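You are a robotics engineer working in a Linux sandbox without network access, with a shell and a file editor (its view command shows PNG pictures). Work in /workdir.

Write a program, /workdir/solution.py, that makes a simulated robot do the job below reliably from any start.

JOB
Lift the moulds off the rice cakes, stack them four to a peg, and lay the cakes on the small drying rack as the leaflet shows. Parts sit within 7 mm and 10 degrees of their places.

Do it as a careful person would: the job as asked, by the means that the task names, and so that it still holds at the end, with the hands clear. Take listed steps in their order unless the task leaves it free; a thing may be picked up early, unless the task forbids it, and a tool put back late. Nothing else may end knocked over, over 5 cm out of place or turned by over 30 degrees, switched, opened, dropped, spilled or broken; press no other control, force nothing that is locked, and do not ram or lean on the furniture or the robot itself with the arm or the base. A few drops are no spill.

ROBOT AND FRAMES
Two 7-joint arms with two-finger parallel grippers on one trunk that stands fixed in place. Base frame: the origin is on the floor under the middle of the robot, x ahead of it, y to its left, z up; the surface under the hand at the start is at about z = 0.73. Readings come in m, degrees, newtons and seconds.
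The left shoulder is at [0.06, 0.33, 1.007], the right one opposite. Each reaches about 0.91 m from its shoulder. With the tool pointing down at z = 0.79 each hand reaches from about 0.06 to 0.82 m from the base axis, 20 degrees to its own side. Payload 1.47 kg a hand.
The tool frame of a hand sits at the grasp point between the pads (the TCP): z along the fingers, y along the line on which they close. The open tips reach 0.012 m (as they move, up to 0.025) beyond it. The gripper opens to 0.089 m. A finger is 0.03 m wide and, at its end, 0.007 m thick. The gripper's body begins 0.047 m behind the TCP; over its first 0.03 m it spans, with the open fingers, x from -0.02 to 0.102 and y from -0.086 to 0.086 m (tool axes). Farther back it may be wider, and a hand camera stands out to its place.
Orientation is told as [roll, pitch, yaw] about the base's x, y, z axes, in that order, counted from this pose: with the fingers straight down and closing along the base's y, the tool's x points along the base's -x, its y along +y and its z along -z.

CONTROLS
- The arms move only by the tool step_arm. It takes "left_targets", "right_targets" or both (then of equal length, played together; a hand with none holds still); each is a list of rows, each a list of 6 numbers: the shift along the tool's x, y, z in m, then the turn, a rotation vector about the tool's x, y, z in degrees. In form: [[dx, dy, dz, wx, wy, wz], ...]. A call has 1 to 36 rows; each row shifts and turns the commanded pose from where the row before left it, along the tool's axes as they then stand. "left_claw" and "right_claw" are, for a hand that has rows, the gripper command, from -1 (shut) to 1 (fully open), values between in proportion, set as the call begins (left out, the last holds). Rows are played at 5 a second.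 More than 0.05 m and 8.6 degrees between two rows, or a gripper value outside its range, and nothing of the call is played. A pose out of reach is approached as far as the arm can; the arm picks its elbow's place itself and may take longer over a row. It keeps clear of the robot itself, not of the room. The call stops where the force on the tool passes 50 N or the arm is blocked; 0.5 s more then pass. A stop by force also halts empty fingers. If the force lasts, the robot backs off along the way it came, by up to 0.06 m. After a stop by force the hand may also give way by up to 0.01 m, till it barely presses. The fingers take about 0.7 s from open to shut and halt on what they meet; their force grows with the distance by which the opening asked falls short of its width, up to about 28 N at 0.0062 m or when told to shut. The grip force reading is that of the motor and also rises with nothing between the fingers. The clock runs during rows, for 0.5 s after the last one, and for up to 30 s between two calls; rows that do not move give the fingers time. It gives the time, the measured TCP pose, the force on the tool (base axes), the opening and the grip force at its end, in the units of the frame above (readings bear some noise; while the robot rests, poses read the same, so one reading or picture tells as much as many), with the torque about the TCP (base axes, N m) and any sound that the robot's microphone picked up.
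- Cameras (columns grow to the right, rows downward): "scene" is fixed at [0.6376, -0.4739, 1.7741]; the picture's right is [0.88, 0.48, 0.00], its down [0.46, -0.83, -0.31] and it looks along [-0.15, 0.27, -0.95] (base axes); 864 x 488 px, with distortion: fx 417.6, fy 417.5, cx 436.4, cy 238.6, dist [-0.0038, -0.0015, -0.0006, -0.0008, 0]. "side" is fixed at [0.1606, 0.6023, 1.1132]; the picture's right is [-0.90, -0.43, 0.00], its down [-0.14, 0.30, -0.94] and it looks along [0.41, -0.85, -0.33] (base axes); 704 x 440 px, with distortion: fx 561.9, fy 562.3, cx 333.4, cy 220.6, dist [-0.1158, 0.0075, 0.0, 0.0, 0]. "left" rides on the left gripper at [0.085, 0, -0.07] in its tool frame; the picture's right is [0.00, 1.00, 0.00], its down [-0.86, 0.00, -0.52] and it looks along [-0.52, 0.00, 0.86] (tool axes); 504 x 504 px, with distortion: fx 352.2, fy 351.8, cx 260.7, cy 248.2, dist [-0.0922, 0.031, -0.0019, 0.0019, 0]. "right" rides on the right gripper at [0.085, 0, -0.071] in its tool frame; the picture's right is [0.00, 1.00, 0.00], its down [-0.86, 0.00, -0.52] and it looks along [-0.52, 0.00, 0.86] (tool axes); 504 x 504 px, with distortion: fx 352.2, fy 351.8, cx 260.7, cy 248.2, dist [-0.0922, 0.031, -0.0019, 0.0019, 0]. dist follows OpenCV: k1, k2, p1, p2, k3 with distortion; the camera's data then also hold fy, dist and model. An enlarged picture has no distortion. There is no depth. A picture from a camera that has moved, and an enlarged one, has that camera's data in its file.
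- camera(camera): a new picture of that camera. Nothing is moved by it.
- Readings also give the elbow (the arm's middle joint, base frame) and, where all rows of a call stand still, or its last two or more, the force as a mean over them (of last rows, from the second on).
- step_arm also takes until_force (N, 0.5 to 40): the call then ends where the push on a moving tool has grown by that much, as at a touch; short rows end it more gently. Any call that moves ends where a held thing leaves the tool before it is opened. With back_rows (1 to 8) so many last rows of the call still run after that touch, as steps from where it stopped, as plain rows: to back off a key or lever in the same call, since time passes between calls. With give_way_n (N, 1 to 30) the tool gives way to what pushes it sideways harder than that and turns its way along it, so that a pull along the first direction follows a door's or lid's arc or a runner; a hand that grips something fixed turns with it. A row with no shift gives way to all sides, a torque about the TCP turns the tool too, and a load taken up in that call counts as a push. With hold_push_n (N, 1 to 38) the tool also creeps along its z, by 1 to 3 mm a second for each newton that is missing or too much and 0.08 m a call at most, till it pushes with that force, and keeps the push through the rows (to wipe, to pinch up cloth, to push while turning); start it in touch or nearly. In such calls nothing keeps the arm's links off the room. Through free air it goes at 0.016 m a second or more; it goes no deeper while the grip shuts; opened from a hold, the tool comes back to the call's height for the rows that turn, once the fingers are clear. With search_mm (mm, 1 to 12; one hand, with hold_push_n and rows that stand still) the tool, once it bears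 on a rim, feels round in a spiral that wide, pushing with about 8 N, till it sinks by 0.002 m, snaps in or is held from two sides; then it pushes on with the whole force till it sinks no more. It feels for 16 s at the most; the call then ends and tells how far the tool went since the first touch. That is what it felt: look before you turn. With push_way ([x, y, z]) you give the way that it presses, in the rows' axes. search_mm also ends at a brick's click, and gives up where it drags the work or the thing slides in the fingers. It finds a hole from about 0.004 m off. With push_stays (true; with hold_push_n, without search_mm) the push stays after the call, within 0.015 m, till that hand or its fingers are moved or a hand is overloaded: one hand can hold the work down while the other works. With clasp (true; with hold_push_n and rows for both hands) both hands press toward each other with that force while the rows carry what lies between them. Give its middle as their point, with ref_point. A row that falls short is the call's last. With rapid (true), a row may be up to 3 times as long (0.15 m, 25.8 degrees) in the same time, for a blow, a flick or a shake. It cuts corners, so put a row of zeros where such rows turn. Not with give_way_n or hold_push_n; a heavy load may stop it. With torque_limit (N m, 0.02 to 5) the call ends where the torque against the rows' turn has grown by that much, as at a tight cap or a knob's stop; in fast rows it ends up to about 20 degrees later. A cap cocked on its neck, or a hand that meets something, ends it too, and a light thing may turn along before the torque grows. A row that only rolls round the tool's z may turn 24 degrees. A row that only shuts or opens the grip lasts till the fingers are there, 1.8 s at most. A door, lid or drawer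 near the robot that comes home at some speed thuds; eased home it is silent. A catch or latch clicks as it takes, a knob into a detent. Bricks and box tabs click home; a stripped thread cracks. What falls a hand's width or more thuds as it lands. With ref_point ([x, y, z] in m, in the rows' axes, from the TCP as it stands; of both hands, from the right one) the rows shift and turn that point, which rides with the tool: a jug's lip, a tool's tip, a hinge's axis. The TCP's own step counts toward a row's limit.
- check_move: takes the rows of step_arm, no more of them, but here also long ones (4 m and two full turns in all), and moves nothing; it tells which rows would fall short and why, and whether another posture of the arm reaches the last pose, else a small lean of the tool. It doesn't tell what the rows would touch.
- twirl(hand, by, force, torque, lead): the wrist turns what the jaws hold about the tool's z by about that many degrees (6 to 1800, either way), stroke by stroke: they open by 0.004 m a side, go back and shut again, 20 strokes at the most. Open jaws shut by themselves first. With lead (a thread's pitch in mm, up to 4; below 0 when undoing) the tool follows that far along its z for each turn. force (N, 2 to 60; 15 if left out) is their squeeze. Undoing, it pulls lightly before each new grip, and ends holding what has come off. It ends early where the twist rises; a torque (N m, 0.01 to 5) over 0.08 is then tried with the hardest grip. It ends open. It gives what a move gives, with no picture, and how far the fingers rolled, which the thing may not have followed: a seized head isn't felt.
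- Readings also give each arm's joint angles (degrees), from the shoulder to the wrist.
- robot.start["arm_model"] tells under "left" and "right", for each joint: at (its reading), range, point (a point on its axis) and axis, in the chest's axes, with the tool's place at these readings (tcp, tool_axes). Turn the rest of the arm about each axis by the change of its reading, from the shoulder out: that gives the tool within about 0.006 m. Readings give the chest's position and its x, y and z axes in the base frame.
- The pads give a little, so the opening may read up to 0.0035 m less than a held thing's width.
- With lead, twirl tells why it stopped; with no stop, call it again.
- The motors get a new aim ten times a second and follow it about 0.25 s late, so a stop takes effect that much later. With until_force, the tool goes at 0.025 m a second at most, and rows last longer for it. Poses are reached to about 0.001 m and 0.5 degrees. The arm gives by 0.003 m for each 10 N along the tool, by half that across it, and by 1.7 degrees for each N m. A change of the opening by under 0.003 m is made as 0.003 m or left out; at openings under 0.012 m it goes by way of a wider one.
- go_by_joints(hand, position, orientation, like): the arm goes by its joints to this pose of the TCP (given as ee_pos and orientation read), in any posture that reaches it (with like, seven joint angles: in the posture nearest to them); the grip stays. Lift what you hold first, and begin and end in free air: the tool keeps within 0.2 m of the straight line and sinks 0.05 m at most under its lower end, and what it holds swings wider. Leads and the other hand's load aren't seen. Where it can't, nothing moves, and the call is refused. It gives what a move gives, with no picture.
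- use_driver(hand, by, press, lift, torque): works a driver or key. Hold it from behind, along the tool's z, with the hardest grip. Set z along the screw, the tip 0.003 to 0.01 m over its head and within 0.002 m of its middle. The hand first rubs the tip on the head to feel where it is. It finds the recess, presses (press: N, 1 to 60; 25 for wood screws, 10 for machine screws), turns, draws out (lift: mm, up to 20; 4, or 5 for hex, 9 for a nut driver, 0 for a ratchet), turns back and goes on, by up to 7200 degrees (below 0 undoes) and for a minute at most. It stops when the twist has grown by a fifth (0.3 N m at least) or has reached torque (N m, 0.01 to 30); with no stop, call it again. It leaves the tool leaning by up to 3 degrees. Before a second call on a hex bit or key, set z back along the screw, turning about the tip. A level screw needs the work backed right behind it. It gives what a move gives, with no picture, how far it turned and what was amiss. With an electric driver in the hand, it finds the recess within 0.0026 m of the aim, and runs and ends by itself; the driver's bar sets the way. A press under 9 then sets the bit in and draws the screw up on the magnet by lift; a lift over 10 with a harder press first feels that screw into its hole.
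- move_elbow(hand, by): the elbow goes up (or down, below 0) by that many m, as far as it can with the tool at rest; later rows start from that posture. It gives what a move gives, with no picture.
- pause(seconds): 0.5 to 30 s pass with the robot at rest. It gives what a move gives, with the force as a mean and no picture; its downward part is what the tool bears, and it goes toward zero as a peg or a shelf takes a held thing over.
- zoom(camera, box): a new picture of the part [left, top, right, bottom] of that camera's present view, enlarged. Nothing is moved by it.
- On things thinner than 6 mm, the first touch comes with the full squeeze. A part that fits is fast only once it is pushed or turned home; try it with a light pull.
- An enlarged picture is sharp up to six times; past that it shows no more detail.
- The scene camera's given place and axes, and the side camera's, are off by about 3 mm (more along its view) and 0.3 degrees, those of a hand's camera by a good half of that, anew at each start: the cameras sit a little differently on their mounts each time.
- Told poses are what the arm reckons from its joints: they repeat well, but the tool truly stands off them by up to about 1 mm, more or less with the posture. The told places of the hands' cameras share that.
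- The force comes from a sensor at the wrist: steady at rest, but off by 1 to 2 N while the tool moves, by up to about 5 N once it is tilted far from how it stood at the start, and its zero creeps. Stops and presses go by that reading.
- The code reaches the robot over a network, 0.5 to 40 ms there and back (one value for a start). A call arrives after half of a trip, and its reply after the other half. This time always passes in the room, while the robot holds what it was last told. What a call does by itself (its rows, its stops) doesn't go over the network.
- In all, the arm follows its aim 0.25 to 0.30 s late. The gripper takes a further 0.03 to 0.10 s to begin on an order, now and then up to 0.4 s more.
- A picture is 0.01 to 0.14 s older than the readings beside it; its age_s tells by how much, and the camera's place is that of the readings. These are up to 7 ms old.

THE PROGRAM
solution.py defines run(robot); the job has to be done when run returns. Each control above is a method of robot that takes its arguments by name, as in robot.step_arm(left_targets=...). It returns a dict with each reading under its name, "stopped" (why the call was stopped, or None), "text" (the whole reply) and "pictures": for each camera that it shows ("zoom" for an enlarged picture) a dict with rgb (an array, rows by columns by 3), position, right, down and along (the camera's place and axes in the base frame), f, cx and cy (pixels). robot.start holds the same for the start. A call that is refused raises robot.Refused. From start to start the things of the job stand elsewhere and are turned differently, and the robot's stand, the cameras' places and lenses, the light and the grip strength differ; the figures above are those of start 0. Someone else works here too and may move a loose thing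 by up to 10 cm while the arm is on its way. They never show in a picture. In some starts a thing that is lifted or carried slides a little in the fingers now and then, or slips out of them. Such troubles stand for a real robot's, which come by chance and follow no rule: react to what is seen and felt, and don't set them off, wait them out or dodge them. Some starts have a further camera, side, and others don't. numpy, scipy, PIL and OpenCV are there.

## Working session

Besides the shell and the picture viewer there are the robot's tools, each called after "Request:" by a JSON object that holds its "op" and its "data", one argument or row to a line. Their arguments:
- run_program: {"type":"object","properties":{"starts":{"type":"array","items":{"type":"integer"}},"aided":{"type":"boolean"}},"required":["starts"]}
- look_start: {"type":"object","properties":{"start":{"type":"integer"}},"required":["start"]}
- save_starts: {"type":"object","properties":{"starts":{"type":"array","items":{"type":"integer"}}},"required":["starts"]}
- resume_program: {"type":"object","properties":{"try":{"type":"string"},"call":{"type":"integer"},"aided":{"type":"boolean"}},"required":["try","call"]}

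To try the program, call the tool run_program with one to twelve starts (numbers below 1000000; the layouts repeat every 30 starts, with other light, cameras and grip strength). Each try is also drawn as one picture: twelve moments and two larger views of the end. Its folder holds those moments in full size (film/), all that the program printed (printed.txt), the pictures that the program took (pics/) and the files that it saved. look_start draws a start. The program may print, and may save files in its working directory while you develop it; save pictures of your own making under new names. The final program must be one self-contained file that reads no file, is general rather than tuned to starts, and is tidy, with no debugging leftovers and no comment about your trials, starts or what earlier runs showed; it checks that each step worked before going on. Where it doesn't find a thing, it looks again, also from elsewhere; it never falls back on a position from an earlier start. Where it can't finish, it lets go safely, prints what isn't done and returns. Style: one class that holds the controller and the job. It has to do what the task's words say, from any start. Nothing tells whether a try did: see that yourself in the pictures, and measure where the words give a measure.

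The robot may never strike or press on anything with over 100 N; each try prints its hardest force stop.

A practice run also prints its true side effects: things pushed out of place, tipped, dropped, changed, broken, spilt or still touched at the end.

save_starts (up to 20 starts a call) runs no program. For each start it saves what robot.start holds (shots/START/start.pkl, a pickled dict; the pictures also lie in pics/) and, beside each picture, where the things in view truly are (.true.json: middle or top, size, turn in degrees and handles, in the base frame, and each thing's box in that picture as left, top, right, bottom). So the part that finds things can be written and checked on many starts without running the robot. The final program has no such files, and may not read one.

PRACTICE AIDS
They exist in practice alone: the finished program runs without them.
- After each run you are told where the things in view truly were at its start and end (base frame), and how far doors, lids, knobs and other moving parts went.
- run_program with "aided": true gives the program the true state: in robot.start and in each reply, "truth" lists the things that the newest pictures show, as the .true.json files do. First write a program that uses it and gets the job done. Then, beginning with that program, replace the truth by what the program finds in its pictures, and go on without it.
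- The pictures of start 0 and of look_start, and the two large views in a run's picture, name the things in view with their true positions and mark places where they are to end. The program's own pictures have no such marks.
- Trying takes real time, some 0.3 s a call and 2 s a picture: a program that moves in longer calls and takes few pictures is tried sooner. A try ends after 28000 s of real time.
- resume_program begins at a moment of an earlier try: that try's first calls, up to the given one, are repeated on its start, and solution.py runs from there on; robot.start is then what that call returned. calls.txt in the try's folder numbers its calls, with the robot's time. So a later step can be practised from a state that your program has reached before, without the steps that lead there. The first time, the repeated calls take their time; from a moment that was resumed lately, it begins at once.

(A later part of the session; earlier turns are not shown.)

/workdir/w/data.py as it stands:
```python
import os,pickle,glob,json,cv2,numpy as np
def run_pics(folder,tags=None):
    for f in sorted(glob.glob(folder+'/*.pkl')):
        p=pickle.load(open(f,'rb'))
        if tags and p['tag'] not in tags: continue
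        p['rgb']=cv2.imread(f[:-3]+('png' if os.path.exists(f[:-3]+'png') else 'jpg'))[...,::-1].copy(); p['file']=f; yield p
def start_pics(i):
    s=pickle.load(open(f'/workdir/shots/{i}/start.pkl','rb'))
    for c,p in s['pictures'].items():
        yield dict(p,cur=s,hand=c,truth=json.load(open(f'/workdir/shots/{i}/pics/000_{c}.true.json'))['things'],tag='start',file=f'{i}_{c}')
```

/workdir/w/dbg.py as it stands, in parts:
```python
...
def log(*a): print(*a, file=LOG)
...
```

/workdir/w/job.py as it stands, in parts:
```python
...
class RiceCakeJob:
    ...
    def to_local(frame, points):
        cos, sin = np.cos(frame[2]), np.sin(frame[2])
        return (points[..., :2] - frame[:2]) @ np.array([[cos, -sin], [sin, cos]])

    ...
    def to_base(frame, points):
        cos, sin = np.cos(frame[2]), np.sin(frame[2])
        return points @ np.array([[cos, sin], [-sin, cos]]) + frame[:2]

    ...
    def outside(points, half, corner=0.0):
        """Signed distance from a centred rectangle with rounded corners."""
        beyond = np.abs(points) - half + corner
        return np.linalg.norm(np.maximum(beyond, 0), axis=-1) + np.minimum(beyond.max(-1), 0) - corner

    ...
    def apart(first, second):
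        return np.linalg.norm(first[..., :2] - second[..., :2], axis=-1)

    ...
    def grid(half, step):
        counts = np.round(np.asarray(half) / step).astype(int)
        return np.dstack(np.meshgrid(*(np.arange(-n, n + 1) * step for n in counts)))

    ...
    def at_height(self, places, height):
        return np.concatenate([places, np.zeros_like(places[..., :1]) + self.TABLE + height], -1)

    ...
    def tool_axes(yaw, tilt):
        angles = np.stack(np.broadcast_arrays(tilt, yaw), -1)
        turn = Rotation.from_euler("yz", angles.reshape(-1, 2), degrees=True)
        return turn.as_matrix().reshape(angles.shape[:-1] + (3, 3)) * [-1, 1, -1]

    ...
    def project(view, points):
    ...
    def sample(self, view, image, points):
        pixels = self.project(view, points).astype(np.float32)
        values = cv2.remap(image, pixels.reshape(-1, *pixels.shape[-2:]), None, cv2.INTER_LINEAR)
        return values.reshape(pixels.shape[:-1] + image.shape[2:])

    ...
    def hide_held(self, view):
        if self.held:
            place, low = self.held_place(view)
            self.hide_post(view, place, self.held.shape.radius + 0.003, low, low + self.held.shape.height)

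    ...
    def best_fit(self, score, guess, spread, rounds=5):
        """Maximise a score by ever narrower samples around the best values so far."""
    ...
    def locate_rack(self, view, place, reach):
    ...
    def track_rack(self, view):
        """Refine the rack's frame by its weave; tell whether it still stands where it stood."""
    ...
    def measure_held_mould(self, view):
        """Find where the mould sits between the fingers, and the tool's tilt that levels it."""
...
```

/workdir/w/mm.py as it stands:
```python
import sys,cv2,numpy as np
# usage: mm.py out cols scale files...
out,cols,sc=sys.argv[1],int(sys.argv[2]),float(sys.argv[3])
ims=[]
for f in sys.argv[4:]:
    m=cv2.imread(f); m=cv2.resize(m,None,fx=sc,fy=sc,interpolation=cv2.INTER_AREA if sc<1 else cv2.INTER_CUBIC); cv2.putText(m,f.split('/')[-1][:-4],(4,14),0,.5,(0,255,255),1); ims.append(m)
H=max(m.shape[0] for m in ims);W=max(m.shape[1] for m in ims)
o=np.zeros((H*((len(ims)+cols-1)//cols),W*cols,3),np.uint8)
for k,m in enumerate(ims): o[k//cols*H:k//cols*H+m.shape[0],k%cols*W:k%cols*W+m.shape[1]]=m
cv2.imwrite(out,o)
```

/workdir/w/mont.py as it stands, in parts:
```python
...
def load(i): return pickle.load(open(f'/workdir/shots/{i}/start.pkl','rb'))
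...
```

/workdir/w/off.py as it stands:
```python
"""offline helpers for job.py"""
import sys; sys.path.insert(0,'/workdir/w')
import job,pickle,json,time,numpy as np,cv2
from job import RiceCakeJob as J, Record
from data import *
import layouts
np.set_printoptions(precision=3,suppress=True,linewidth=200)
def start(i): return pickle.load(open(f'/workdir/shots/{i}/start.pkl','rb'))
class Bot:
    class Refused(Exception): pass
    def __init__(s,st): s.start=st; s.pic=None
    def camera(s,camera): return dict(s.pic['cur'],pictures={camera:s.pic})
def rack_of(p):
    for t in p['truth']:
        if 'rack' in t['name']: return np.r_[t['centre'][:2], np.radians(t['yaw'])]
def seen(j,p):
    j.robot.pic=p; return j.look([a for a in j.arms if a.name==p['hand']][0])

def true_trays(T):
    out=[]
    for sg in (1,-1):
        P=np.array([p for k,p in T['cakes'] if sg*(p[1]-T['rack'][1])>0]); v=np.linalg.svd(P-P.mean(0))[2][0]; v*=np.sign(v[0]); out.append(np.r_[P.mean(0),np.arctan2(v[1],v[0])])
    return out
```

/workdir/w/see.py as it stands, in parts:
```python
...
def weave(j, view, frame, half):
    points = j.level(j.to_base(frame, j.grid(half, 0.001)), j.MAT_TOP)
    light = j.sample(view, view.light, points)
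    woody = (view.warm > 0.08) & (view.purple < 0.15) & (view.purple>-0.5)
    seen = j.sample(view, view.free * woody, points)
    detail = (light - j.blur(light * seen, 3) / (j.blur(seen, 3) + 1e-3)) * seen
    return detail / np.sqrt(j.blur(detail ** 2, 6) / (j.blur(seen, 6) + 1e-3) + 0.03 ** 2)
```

View /tmp/a.png

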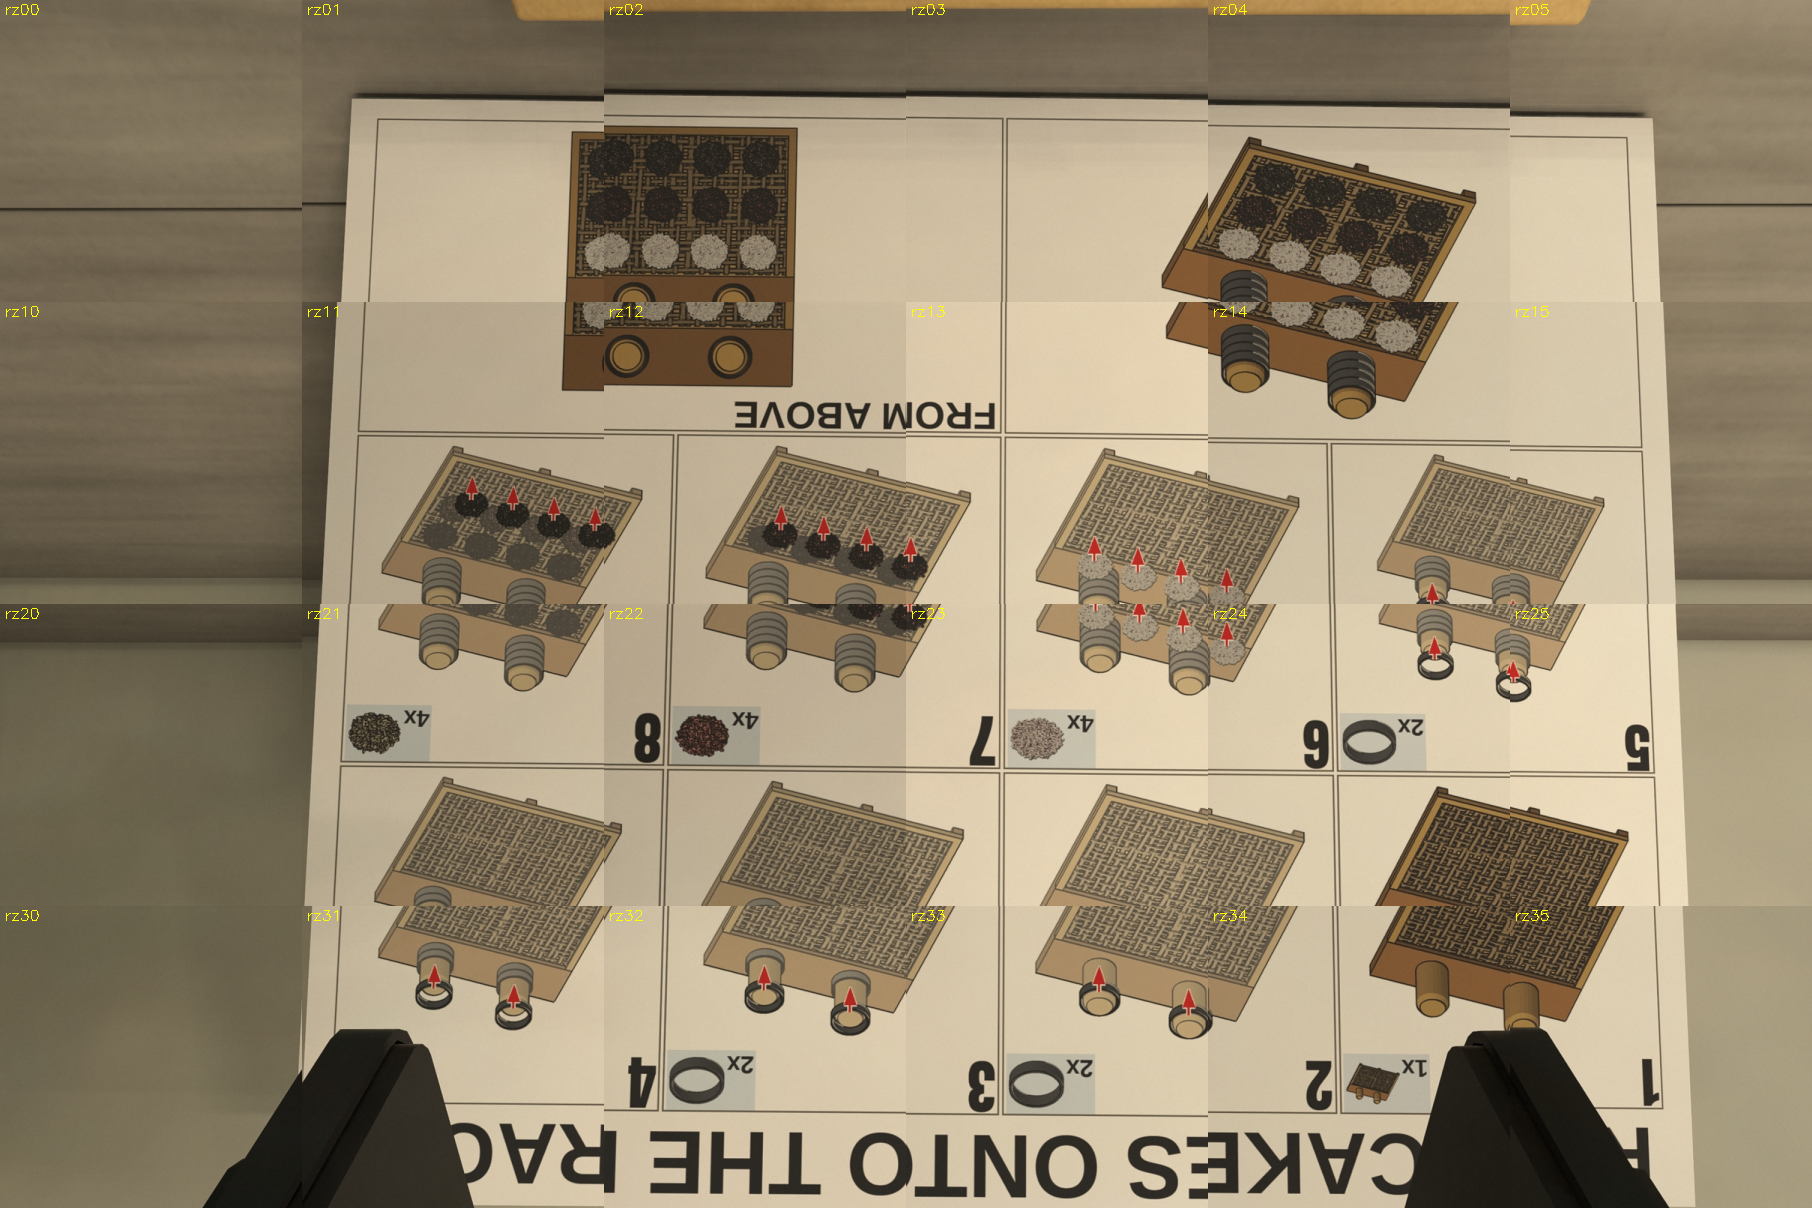

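```bash
cd /workdir && python3 - <<'E'
import cv2,numpy as np
c=[]
for n,(x,y) in (('rz23',(217,222)),('rz22',(162,218)),('rz21',(122,214))):
    m=cv2.imread(f'runs/004_start0/{n}.png'); c.append(cv2.resize(m[y-55:y+55,x-55:x+55],None,fx=5,fy=5,interpolation=cv2.INTER_CUBIC))
a=cv2.imread('runs/004_start0/rz11.png')[230:504,120:504]; b=cv2.imread('runs/004_start0/rz12.png')[230:504,120:504]
low=cv2.resize(np.hstack([b,a]),(1650,589),interpolation=cv2.INTER_CUBIC)
cv2.imwrite('/tmp/a.png',np.vstack([np.hstack(c),low]))
E
```

```text
(no output)
```

View /tmp/a.png

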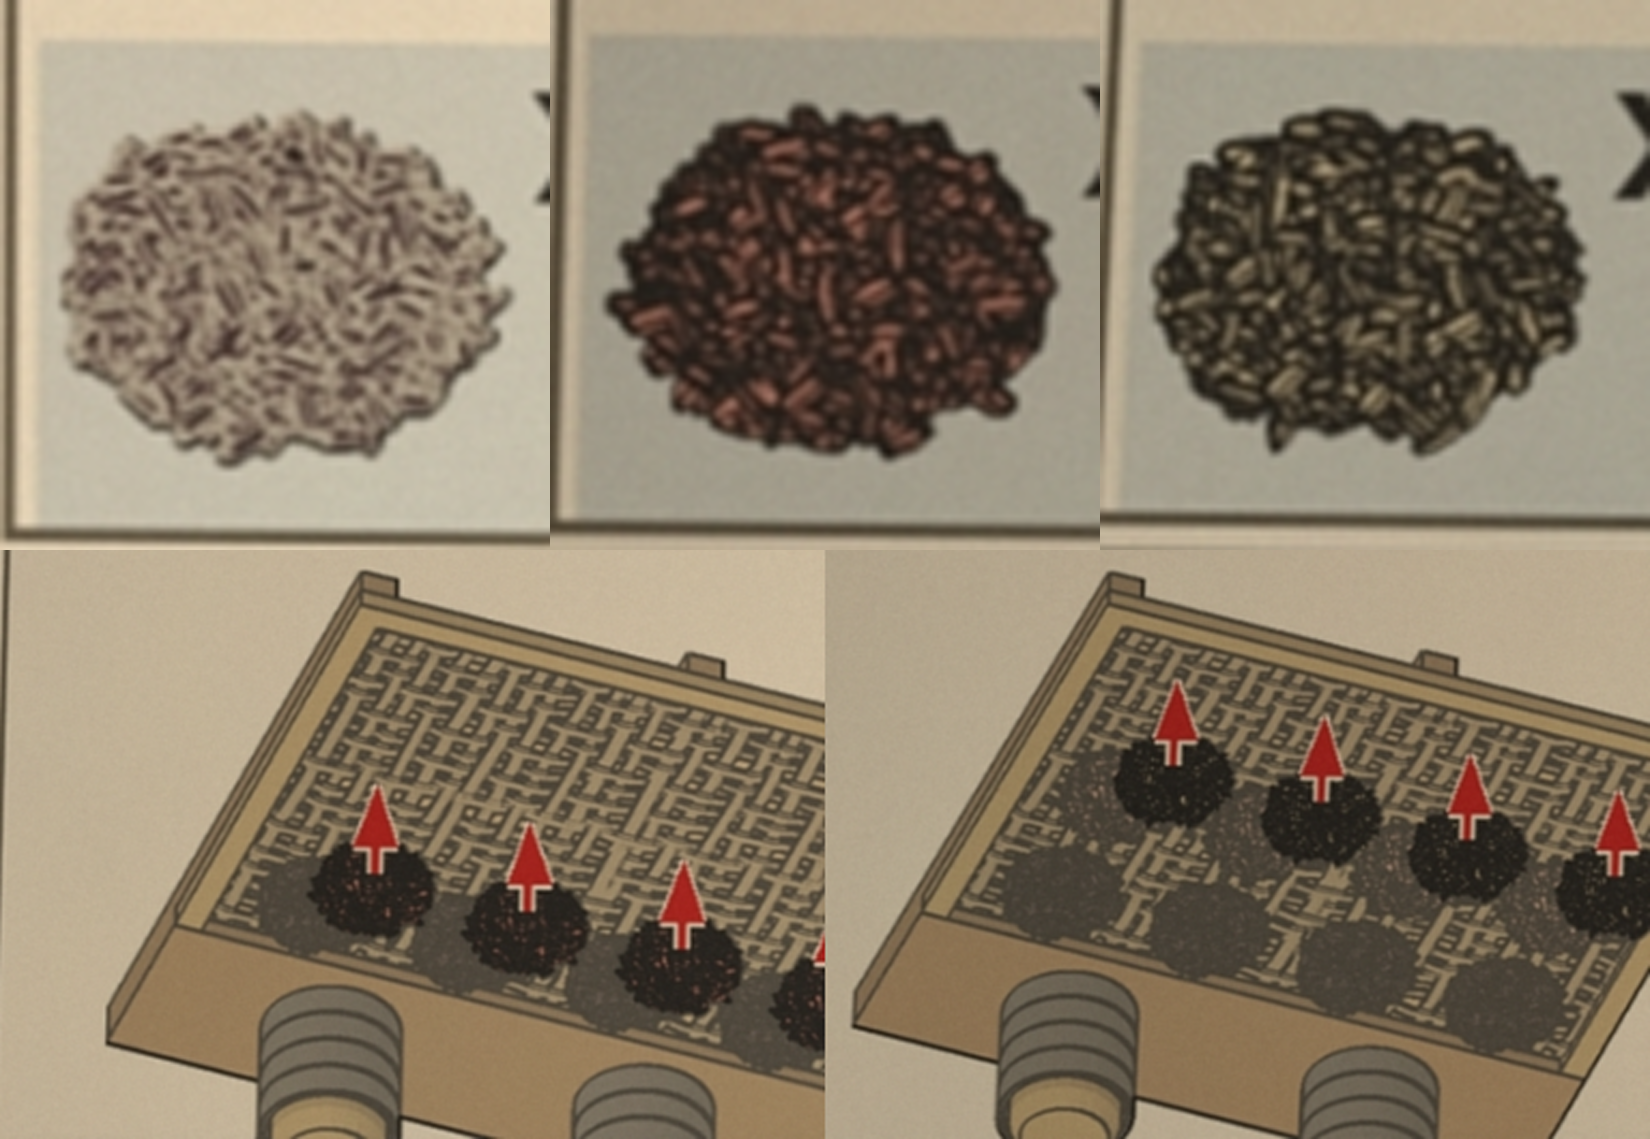

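```bash
cd /workdir && cat > w/acc.py <<'E'
import sys,re,glob,numpy as np
np.set_printoptions(precision=1,suppress=True,linewidth=200)
for d in sorted(glob.glob(f'/workdir/runs/{sys.argv[1]}_start*')):
    S,T=[],[]; c=[]
    for l in open(d+'/log.txt'):
        if 'RESULT' in l:
            a=[np.array(eval(x)) for x in re.findall(r'array\((\[.*?\])\)',l)]
            if len(a)==2: S.append(a[0]);T.append(a[1])
        if 'stack_in ->' in l: c.append(float(l.split('->')[1]))
    S,T,c=np.array(S),np.array(T),np.array(c); e=c-c.round()
    if len(S): print(d[-8:],'seen mean',S.mean(0),'max',np.linalg.norm(S,axis=1).max().round(1),'| true mean',T.mean(0),'max',np.linalg.norm(T,axis=1).max().round(1),'| true-seen',(T-S).mean(0),'sd',(T-S).std(0),'| count err %.2f %.2f n%d'%(e.min(),e.max(),len(c)))
E
python3 w/acc.py 013; sed -n 38,82p runs/013_start9/log.txt | cut -c1-210
```

```text
_start10 seen mean [-0.5 -0.9] max 2.7 | true mean [-0.8 -3.2] max 5.1 | true-seen [-0.2 -2.2] sd [0.8 0.7] | count err -0.15 0.16 n10
_start11 seen mean [-0.2 -1. ] max 3.7 | true mean [ 2.1 -1.7] max 3.8 | true-seen [ 2.3 -0.7] sd [0.8 1.2] | count err -0.08 0.07 n20
_start12 seen mean [-1.2 -0.2] max 2.5 | true mean [ 0.2 -0.4] max 2.5 | true-seen [ 1.4 -0.2] sd [1.  1.2] | count err -0.07 0.18 n10
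_start13 seen mean [-0.2 -0.7] max 3.2 | true mean [ 1.2 -1.2] max 3.2 | true-seen [ 1.4 -0.5] sd [1.1 0.9] | count err -0.18 0.08 n10
_start14 seen mean [0.4 0. ] max 2.8 | true mean [ 0.  -0.6] max 2.1 | true-seen [-0.4 -0.6] sd [1.2 0.8] | count err -0.07 0.27 n10
_start15 seen mean [-0.3 -0.4] max 3.0 | true mean [ 1.2 -1.7] max 4.9 | true-seen [ 1.4 -1.2] sd [0.9 0.6] | count err -0.22 0.20 n10
_start16 seen mean [0.2 0.4] max 1.3 | true mean [1.1 0.2] max 3.2 | true-seen [ 0.9 -0.2] sd [0.7 0.8] | count err -0.06 0.22 n10
3_start9 seen mean [0.5 0.3] max 2.4 | true mean [ 0.4 -1.2] max 4.1 | true-seen [-0.1 -1.6] sd [1.2 1.5] | count err -0.17 0.31 n10
TRANSFER mould [ 0.547 -0.001] right cost 0.0 pose [  0.547  -0.001   0.757 274.06    0.   ] slot [-0.07  0.11] t=40.3
    mv r t=45.8 [  0.547  -0.001   0.86  274.06    0.   ] ok err[-2.9  0.7  0.1] F[0.0, -0.4, 0.3] w0.0708 g0.1 J[  3  34  38  96 -24  58 -45] {'opening': 0.071}  
  look 8 approach right
    mv r t=50.5 [  0.547   0.      0.783 274.06    0.   ] ok err[-3.1  0.7  0.7] F[-0.1, -0.6, 0.4] w0.0708 g0.0 J[  6  41  34  98 -28  50 -42] {'guard': 3.0, 'step': 0.012}  
  look 9 approach right
    mv r t=53.5 [  0.547  -0.      0.757 274.06    0.   ] ok err[-2.9  0.6  0.3] F[-0.2, -0.6, 0.4] w0.0708 g0.1 J[  7  44  32  98 -30  47 -41] {'guard': 3.0, 'step': 0.004}  
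  approach -> True 
    mv r t=55.4 [  0.547  -0.      0.757 274.06    0.   ] ok err[-2.9  0.6  0.5] F[0.0, -0.4, 0.4] w0.0587 g16.6 J[  7  44  32  98 -30  47 -41] {'opening': 0.054}  
    jaws w0.0587 g17.0 F[0.0, -0.3, 0.5]
    mv r t=58.2 [  0.547  -0.      0.783 274.06    0.   ] ok err[-3.1  1.   0.8] F[-0.3, -0.2, 0.0] w0.0587 g16.8 J[  6  41  34  98 -28  50 -42] {'step': 0.008}  
    mv r t=59.7 [  0.547  -0.      0.86  274.06    0.   ] ok err[-2.6  0.2  0.5] F[-0.1, -0.2, 0.0] w0.0587 g16.5 J[  4  34  37  96 -23  58 -46] {}  
  look 10 check_load right true-in-hand deep  [-2.1  0.8 16.5] tilt 0
    in hand [ 0.   0.  16.7  0. ] -> [-0.1  0.5 15.   1.8]
  pick -> True 
    mv r t=62.0 [  0.466  -0.173   0.86  276.127   1.765] ok err[-1.7 -0.6  0.5] F[0.2, -0.2, 0.1] w0.0587 g17.1 J[-22   2  43 134   0  44 -76] {'opening': None}  
  look 11 check_load right true-in-hand deep  [-1.6  0.6 16.5] tilt 2
    in hand [-0.1  0.5 15.   1.8] -> [ 0.5  0.5 15.1  1.9]
    weave fit 0.70 shift [ 1.7 -2.3] 0.0
    mv r t=66.2 [  0.468  -0.176   0.776 276.127   1.87 ] SHORT err[-1.5  0.5 51.1] F[0.9, 0.3, 0.4] w0.0581 g15.7 J[-21   8  41 135  -6  39 -72] {'guard': 6.0, 'step': 0.004} stopped in row 14 (right hand): th
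    mv r t=67.6 [  0.466  -0.176   0.86  276.4     1.8  ] ok err[-0.9  0.   0.1] F[0.0, -0.2, 0.3] w0.0581 g14.7 J[-22   2  42 134   0  44 -76] {}  
    mv r t=68.7 [  0.468  -0.176   0.86  275.77    1.87 ] ok err[-0.8 -0.   0.5] F[0.0, -0.2, 0.0] w0.0581 g15.3 J[-22   3  42 134   0  44 -76] {'opening': None}  
  look 12 check_load right true-in-hand deep  [-0.2  0.  15.5] tilt 26
    in hand [ 0.5  0.5 15.1  1.9] -> [ 7.3 -1.8 16.8 -7.1]
    weave fit 0.72 shift [0. 0.] 0.0
    mv r t=70.9 [  0.47   -0.18    0.86  275.77   -7.105] ok err[-0.4 -0.9  1. ] F[0.1, -0.2, 0.2] w0.0581 g15.5 J[-19   5  42 131 -14  48 -64] {'opening': None}  
  look 13 check_load right true-in-hand deep  [-1.   0.5 16.2] tilt 17
    in hand [ 7.3 -1.8 16.8 -7.1] -> [-3.3  1.4 12.9 34.4]
    weave fit 0.61 shift [0.3 2. ] 0.0
  deliver -> False 
SET_ASIDE ()
    mv r t=73.4 [  0.443  -0.275   0.86  278.174  16.   ] ok err[-0.3 -1.3 -0.3] F[0.0, -0.1, 0.0] w0.0581 g15.4 J[ -28   -5   29  142   25   48 -116] {'opening': None}  
  look 14 check_load right true-in-hand deep  [-0.5  0.1 15.2] tilt 41
    in hand [-3.3  1.4 12.9 16. ] -> [-32.4   1.8  19.1  41.5]
    mv r t=79.7 [  0.443  -0.275   0.765 278.174  16.   ] SHORT err[-0.7  0.5 18.5] F[0.0, -0.6, 0.1] w0.0581 g15.0 J[ -27    8   29  145   24   33 -116] {'guard': 6.0, 'step': 0.004} stopped in row 24 (right h
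    mv r t=81.2 [  0.442  -0.275   0.86  278.2    16.1  ] ok err[ 0.  -0.9  0. ] F[-0.1, -0.3, 0.0] w0.0581 g15.6 J[ -27   -5   28  141   25   48 -115] {}  
    mv r t=82.4 [  0.439  -0.25    0.86  278.174  16.   ] ok err[-0.1 -0.7  0.1] F[0.1, -0.3, 0.1] w0.0581 g15.3 J[ -25   -6   30  142   26   47 -112] {'opening': None}  
  look 15 check_load right true-in-hand deep  [-0.2  0.1 15.7] tilt 34
    in hand [-32.4   1.8  19.1  16. ] -> [-30.6   0.4  21.5  38.8]
    mv r t=88.6 [  0.439  -0.25    0.779 278.174  16.   ] ok err[ 0.3 -0.1  0.4] F[-0.5, 1.2, 3.1] w0.0581 g15.1 J[ -23    8   30  145   24   31 -114] {'guard': 6.0, 'step': 0.004}  
    mv r t=89.9 [  0.439  -0.25    0.779 278.174  16.   ] ok err[-0.  -1.2 -0.6] F[0.0, -0.1, 0.2] w0.0664 g0.1 J[ -23    8   29  145   23   31 -113] {'opening': 0.066}  
    jaws w0.0664 g0.0 F[0.1, -0.1, 0.1]
    mv r t=92.5 [  0.439  -0.25    0.86  278.174  16.   ] ok err[ 0.1 -0.9 -0.9] F[0.1, -0.3, 0.1] w0.0664 g0.0 J[ -24   -6   28  142   26   47 -112] {}  
  look 16 set_aside right
    parts + mould[ 0.438 -0.241] 
  set_aside -> None 
```

```bash
cd /workdir && python3 w/mm.py /tmp/a.png 4 0.9 runs/013_start9/011_check_load.jpg runs/013_start9/012_check_load.jpg runs/013_start14/011_check_load.jpg runs/013_start10/036_check_load.jpg runs/013_start11/041_check_load.jpg runs/013_start9/007_look_over.jpg runs/013_start10/007_look_over.jpg runs/013_start11/007_look_over.jpg
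```

```text
(no output)
```

View /tmp/a.png

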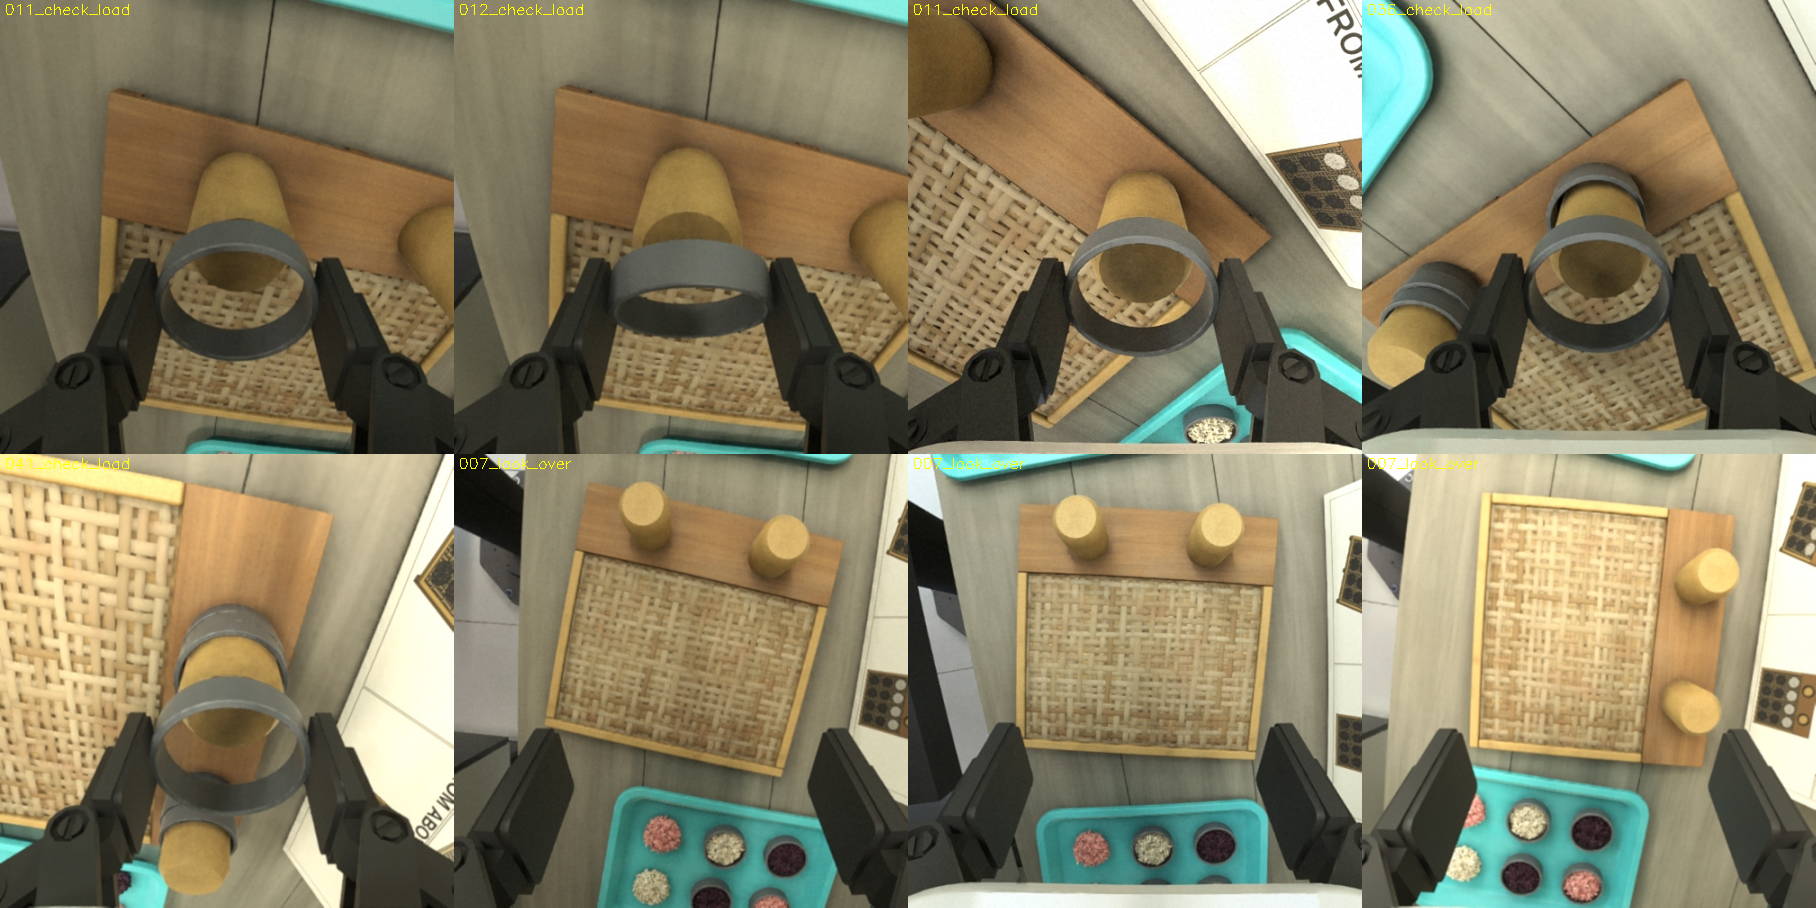

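```bash
cd /workdir && cat > w/u4.py <<'E'
from off import *
import glob,os
np.set_printoptions(precision=1)
for d in sorted(glob.glob(f'/workdir/runs/{sys.argv[1]}_start*')):
    i=int(d.split('start')[1]); out=[]
    for p in run_pics(d,('check_load',)):
        st=p['state']
        if st['held'].kind!='mould': continue
        j=J(Bot(start(i%30))); vars(j).update(st); j.weave=np.load(d+'/weave.npy')
        v=seen(j,p); tr=rack_of(p)
        if tr is None or j.apart(j.to_base(tr,j.PEGS),v.tcp).min()>.03: continue
        j.measure_held_mould(v); j.hide_held(v); j.track_rack(v)
        k=j.apart(j.to_base(tr,j.PEGS),v.tcp).argmin()
        flat=J.tool_axes(j.held.arm.pose[3],0)[:2,:2]
        epeg=(j.to_base(j.rack,j.PEGS[k])-j.to_base(tr,j.PEGS[k]))@flat*1000
        m=[t for t in p['truth'] if 'mould' in t['name'] and np.linalg.norm(np.array(t['centre'])-v.tcp)<.03]
        em=(v.tcp+v.tool@j.held.offset-m[0]['centre'])*1000 if m else np.full(3,np.nan)
        lag=(v.tcp-j.held.arm.pose[:3])[:2]@flat*1000
        out.append(np.r_[epeg,em[:2]@flat,em[2],lag,j.held.tilt-j.held.arm.pose[4]])
    o=np.array(out); print(i,'mount',j.held.arm.mount*1000,'\n   peg',o[:,:2].mean(0),'max',np.abs(o[:,:2]).max(0),'mould',np.nanmedian(o[:,2:5],0),'lag',o[:,5:7].mean(0),np.abs(o[:,5:7]).max(0),'rel x',(o[:,0]-o[:,2]+o[:,5]),flush=True)
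E
cd w; python3 u4.py 013
```

```text
10 mount [-0.5 -0.9 -1.7 -2.3 -1.4 -1.9] 
   peg [-0.7 -0.1] max [1.7 0.6] mould [-1.4 -1.5 -1.8] lag [ 0.9 -0. ] [2.6 1. ] rel x [3.2 0.8 0.1 nan nan 3.5 2.  nan]
11 mount [ 1.1  1.5  1.  -1.7 -9.5 -3.5] 
   peg [-2.7  0.5] max [4.6 1.9] mould [ 0.3 -0.3 -0.1] lag [0.5 0.4] [1.3 1. ] rel x [ nan -3.  -2.2  nan -2.5 -3.6 -4.8  nan]
12 mount [ 1.1  0.2 -0.2 -2.3 -2.6 -0.9] 
   peg [-0.9 -0.7] max [3.3 1.6] mould [0.2 0.1 1.7] lag [0.9 0.2] [1.5 1.6] rel x [ nan -1.6  3.5  0.7  nan  nan  1.6 -3.1]
13 mount [ 0.3  0.6 -0.4 -3.4 -2.9 -1.8] 
   peg [ 0.4 -0.1] max [0.6 0.9] mould [0.5 0.  0.2] lag [-0.5  0.3] [1.4 1.1] rel x [-1.2  nan  1.8 -1.1 -1.3  nan  nan -0.9]
14 mount [ 0.2  0.8 -0.1  2.3 -2.1  1.5] 
   peg [0.8 2.1] max [2.  3.2] mould [-1.2  0.8 -1.3] lag [0.5 0.1] [1.3 1.3] rel x [2.6 nan 4.6 2.6 1.2 1.9 nan 0.9 nan 0.6 2.7]
15 mount [ 1.1  0.4  0.6  0.2 -0.5  0. ] 
   peg [ 0.1 -0.1] max [1.3 0.8] mould [-2.1 -2.1  0.4] lag [-0.   0.2] [1.4 1.5] rel x [ nan  0.6 -1.2  nan  1.5  nan  1.   3. ]
16 mount [-1.9  0.6  0.1 -2.1 -0.5 -1.6] 
   peg [-0.4  1.3] max [1.9 2. ] mould [0.8 1.7 2. ] lag [ 0.4 -0.2] [1.6 1. ] rel x [ nan  0.7 -0.3  nan  nan -1.3  0.3 -1.2]
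9 mount [-0.4 -0.5 -0.1 -1.9 -4.2 -1.7] 
   peg [-1.7  1.4] max [3.8 2.4] mould [ 1.  -0.2  1.7] lag [-0.2  0. ] [1.1 2. ] rel x [ -5.5  -2.5  -0.6  -5.6 -11.7  -2.2  -1.5  -1.4   nan   0.9   nan  -4.5   nan]
```

```bash
cd /workdir && cat > w/u5.py <<'E'
from off import *
ims=[]
for i in (10,11):
    d=f'/workdir/runs/013_start{i}'
    p=[p for p in run_pics(d,('look_over',)) if '007_' in p['file']][0]
    j=J(Bot(start(i))); vars(j).update(p['state']); v=seen(j,p)
    rack,fit=j.locate_rack(v,j.rack[:2],.13); print(rack,rack_of(p),v.position)
    cells=j.grid((.18,.18),.0004); pts=j.at_height(j.to_base(rack,cells),j.RACK_TOP)
    im=j.sample(v,p['rgb'][...,::-1].copy(),pts)
    e=(np.abs(j.outside(cells,j.RACK_HALF))<.00021)|(np.abs(j.outside(cells-j.MAT_MIDDLE,j.MAT_HALF))<.00021)
    e&=(np.indices(e.shape).sum(0)//20)%2==0
    im[e]=(255,0,0); ims.append(im)
cv2.imwrite('/tmp/a.png',np.hstack(ims))
E
cd w; python3 u5.py
```

```text
[ 0.475 -0.288  6.065] [ 0.477 -0.287 -0.227] [ 0.476 -0.288  1.134]
[ 0.608 -0.236  4.791] [ 0.609 -0.233 -1.484] [ 0.608 -0.235  1.132]
```

View /tmp/a.png

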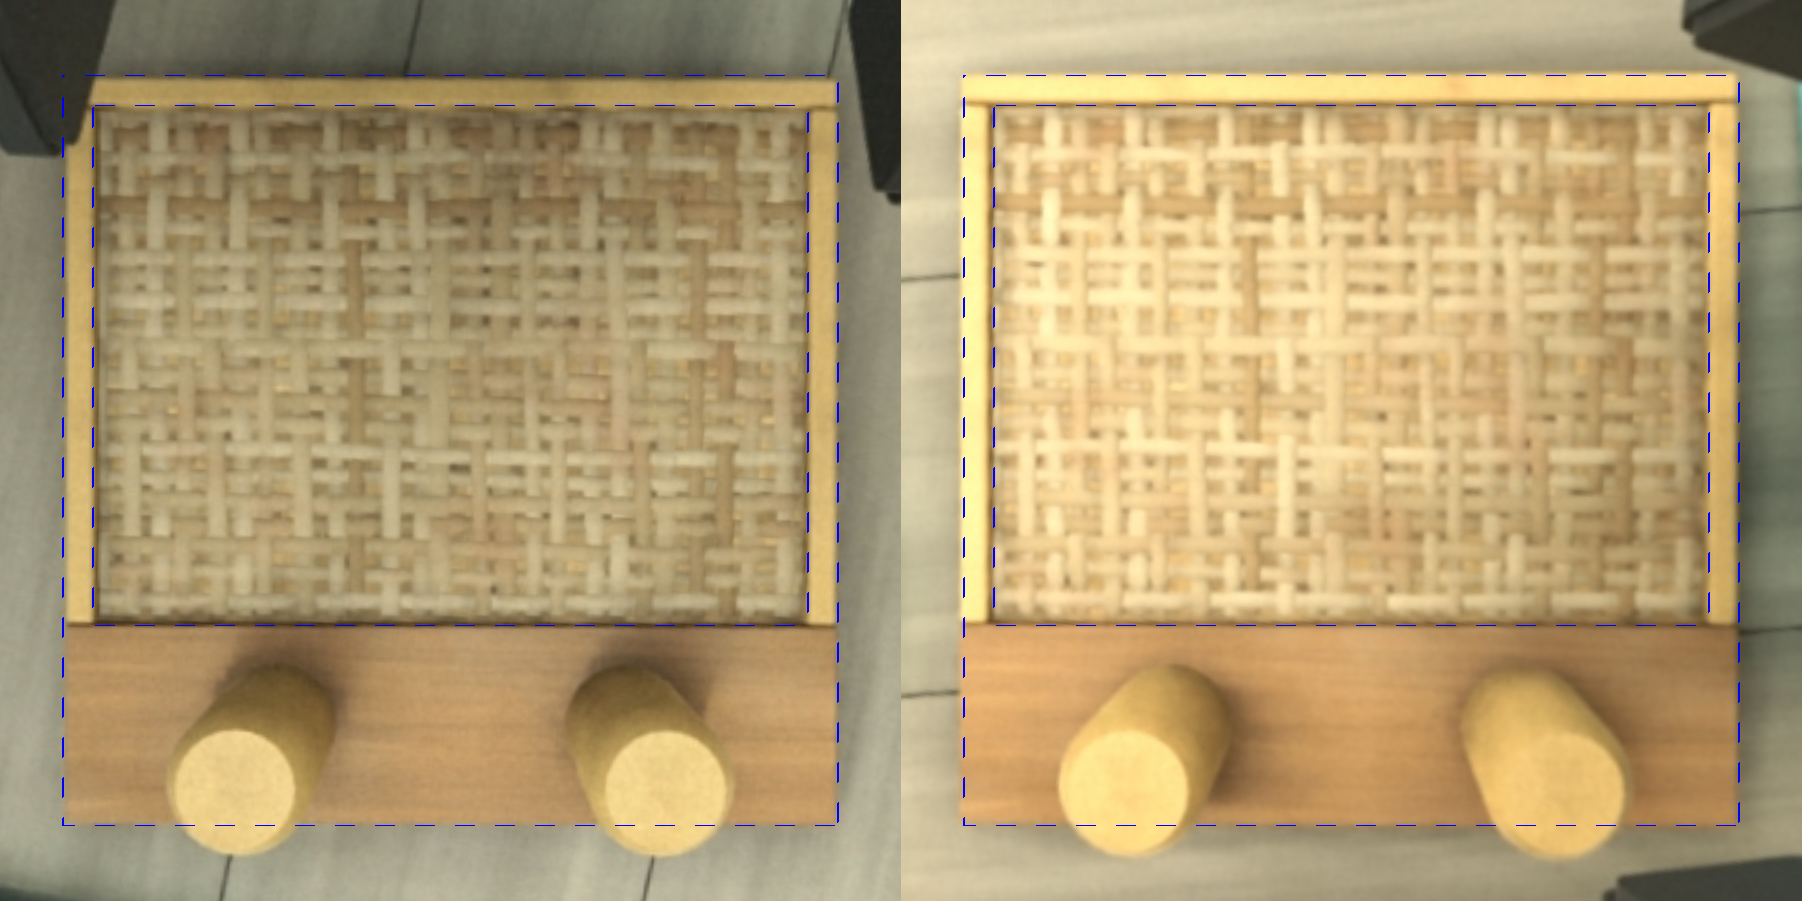

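```bash
cd /workdir && cat > w/u6.py <<'E'
from off import *
ims=[]
for i in (15,16,10):
    d=f'/workdir/runs/013_start{i}'; n=0
    for p in run_pics(d,('check_load',)):
        st=p['state']
        if st['held'].kind!='mould': continue
        j=J(Bot(start(i))); vars(j).update(st); v=seen(j,p)
        m=[t for t in p['truth'] if 'mould' in t['name'] and np.linalg.norm(np.array(t['centre'])-v.tcp)<.03]
        if not m: continue
        j.measure_held_mould(v); n+=1
        print(i,p['file'][-18:],'fit',(j.held.offset*1000).round(1),round(j.held.tilt,1),'true',((m[0]['centre']-v.tcp)@v.tool*1000).round(1),m[0]['tilt'],'pose',j.held.arm.pose[3:].round(1),'w',p['cur']['right_grip_width'],p['f'],p.get('fy'),p['cx'],p['cy'])
        if n==2:
            im=cv2.resize(p['rgb'][...,::-1],None,fx=3,fy=3,interpolation=cv2.INTER_CUBIC)
            ax=v.tool@j.tool_axes(0,j.held.tilt).T; sp=np.pad(j.CIRCLE,((0,0),(0,1)))@ax.T; mid=v.tcp+v.tool@j.held.offset
            for r,h in ((.02925,.0075),(.02625,.0075),(.02925,-.0075),(.02625,-.0075)):
                for q in j.project(v,mid+r*sp+h*ax[:,2]): cv2.circle(im,tuple(np.round(q*3+1).astype(int)),1,(0,0,255),-1)
            ims.append(im[660:1260,450:1100])
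        if n==4: break
cv2.imwrite('/tmp/a.png',np.hstack(ims))
E
cd w; python3 u6.py
```

```text
15 015_check_load.pkl fit [-1.1 -0.5 19.9] 14.1 true [-0.4  2.  19.7] 0 pose [213.  12.] w 0.0577 352.2 351.8 260.7 248.2
15 016_check_load.pkl fit [-0.9 -0.7 19.1] 13.2 true [-1.6  1.9 19.4] 2 pose [203.5  14.2] w 0.0577 352.2 351.8 260.7 248.2
15 020_check_load.pkl fit [-1.3 -0.3 19.5] 9.9 true [-1.1  2.1 19.1] 0 pose [223.2   8. ] w 0.0588 352.2 351.8 260.7 248.2
15 021_check_load.pkl fit [-0.8 -0.7 18.6] 9.5 true [-2.5  1.4 18.8] 2 pose [212.1   9.8] w 0.0588 352.2 351.8 260.7 248.2
16 015_check_load.pkl fit [ 0.9  1.3 17.9] 9.9 true [-1.3 -0.8 20.8] 0 pose [221.5   8. ] w 0.0588 352.2 351.8 260.7 248.2
16 016_check_load.pkl fit [ 0.9  1.  18.3] 9.7 true [-0.8 -0.2 20.8] 2 pose [219.3   9.9] w 0.0588 352.2 351.8 260.7 248.2
16 020_check_load.pkl fit [ 2.1  1.3 15.5] 1.7 true [-0.6 -0.7 18. ] 0 pose [227.5   0. ] w 0.0588 352.2 351.8 260.7 248.2
16 021_check_load.pkl fit [ 1.7  1.4 16. ] 1.7 true [ 0.8 -0.5 18. ] 1 pose [226.9   1.6] w 0.0588 352.2 351.8 260.7 248.2
10 010_check_load.pkl fit [-2.5 -1.  19.9] -2.4 true [-1.8 -0.  18.6] 0 pose [313.9  -4. ] w 0.0584 352.2 351.8 260.7 248.2
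10 011_check_load.pkl fit [-2.9 -0.8 20.3] -2.5 true [-1.9  0.2 18.3] 2 pose [314.8  -2.3] w 0.0584 352.2 351.8 260.7 248.2
10 015_check_load.pkl fit [-1.3 -1.  18.6] 1.5 true [-0.1  1.  16.8] 0 pose [303.9   0. ] w 0.0588 352.2 351.8 260.7 248.2
10 016_check_load.pkl fit [-1.9 -0.8 19.4] 1.7 true [-0.9  0.9 17.7] 1 pose [301.6   1.4] w 0.0588 352.2 351.8 260.7 248.2
```

```bash
cd /workdir && cat > w/u5.py <<'E'
from off import *
np.set_printoptions(precision=1)
want={10:(.2,2.2),11:(-2.3,.7),12:(-1.4,.2),13:(-1.4,.5),14:(.4,.6),15:(-1.4,1.2),16:(-.9,.2),9:(.1,1.6)}
def refine(j,v,rack,img,gap,both):
    t=np.linspace(-.95,.95,40); P=[];N=[]
    for mid,half in [((0,0),j.RACK_HALF)]+[(j.MAT_MIDDLE,j.MAT_HALF)]*both:
        for n in np.array([(1,0),(-1,0),(0,1),(0,-1)]):
            P.append(mid+half*(n+np.outer(t,n[::-1]))); N.append(np.tile(n,(40,1)))
    P,N=np.vstack(P),np.vstack(N)
    def score(tr):
        a,b=(j.sample(v,img,j.at_height(np.array([j.to_base(f,P+s*gap*N) for f in tr]),j.RACK_TOP)) for s in(-1,1))
        return np.tanh(np.linalg.norm(a-b,axis=-1)/.5).mean(-1)
    return j.best_fit(score,rack,(.001,.001,.005))
for i in want:
    d=f'/workdir/runs/013_start{i}'
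    p=[p for p in run_pics(d,('look_over',)) if '007_' in p['file']][0]
    j=J(Bot(start(i))); vars(j).update(p['state']); v=seen(j,p)
    rack,fit=j.locate_rack(v,j.rack[:2],.13); o=[]
    for img,gap,both in ((np.dstack([v.light,v.warm,v.purple]),.0012,0),(np.dstack([v.light,0*v.light]),.0012,0),(np.dstack([v.light,0*v.light]),.0012,1),(np.dstack([v.light,v.warm,v.purple]),.0012,1)):
        r=refine(j,v,rack,img,gap,both); o.append(np.r_[j.to_local(rack,r)*1000,np.degrees(r[2]-rack[2])])
    print(i,want[i],*o,'truth',j.to_local(rack,rack_of(p))*1000)
E
cd w; python3 u5.py
```

```text
10 (0.2, 2.2) [0.4 0.8 0.1] [-0.4  1.4  0.1] [0.1 0.9 0.1] [0.2 0.8 0. ] truth [1.4 0.8]
11 (-2.3, 0.7) [-1.1 -0.5  0. ] [-1.2 -0.6 -0.1] [-0.4 -1.7  0.1] [-0.4 -1.8  0.1] truth [-2.9  0.8]
12 (-1.4, 0.2) [ 0.2 -0.2 -0.3] [ 0.3 -0.3 -0.4] [ 1.  -1.3 -0.2] [ 0.9 -1.3 -0.2] truth [0.5 1. ]
13 (-1.4, 0.5) [-0.9  0.3  0. ] [-0.9  0.4 -0. ] [-1.2  1.2  0.1] [0.2 1.1 0.1] truth [-0.4  0.4]
14 (0.4, 0.6) [-0.2  0.6  0. ] [-0.4  1.1  0.1] [-0.5  0.3  0. ] [-0.6  0.2 -0. ] truth [ 0.1 -0. ]
15 (-1.4, 1.2) [-0.9  0.1 -0.3] [-1.1  0.5 -0.2] [-1.4  0.1 -0.3] [-1.4  0.7 -0.4] truth [ 1. -1.]
16 (-0.9, 0.2) [ 0.1 -0.4  0. ] [ 0.1 -0.5  0. ] [ 0.8 -1.4  0.1] [0.7 0.8 0.2] truth [-1.  -2.5]
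9 (0.1, 1.6) [-0.4  0.3  0. ] [-0.4  0.1  0. ] [ 0.6 -0.6  0.1] [ 0.5 -0.4  0.1] truth [-0.6  0.6]
```

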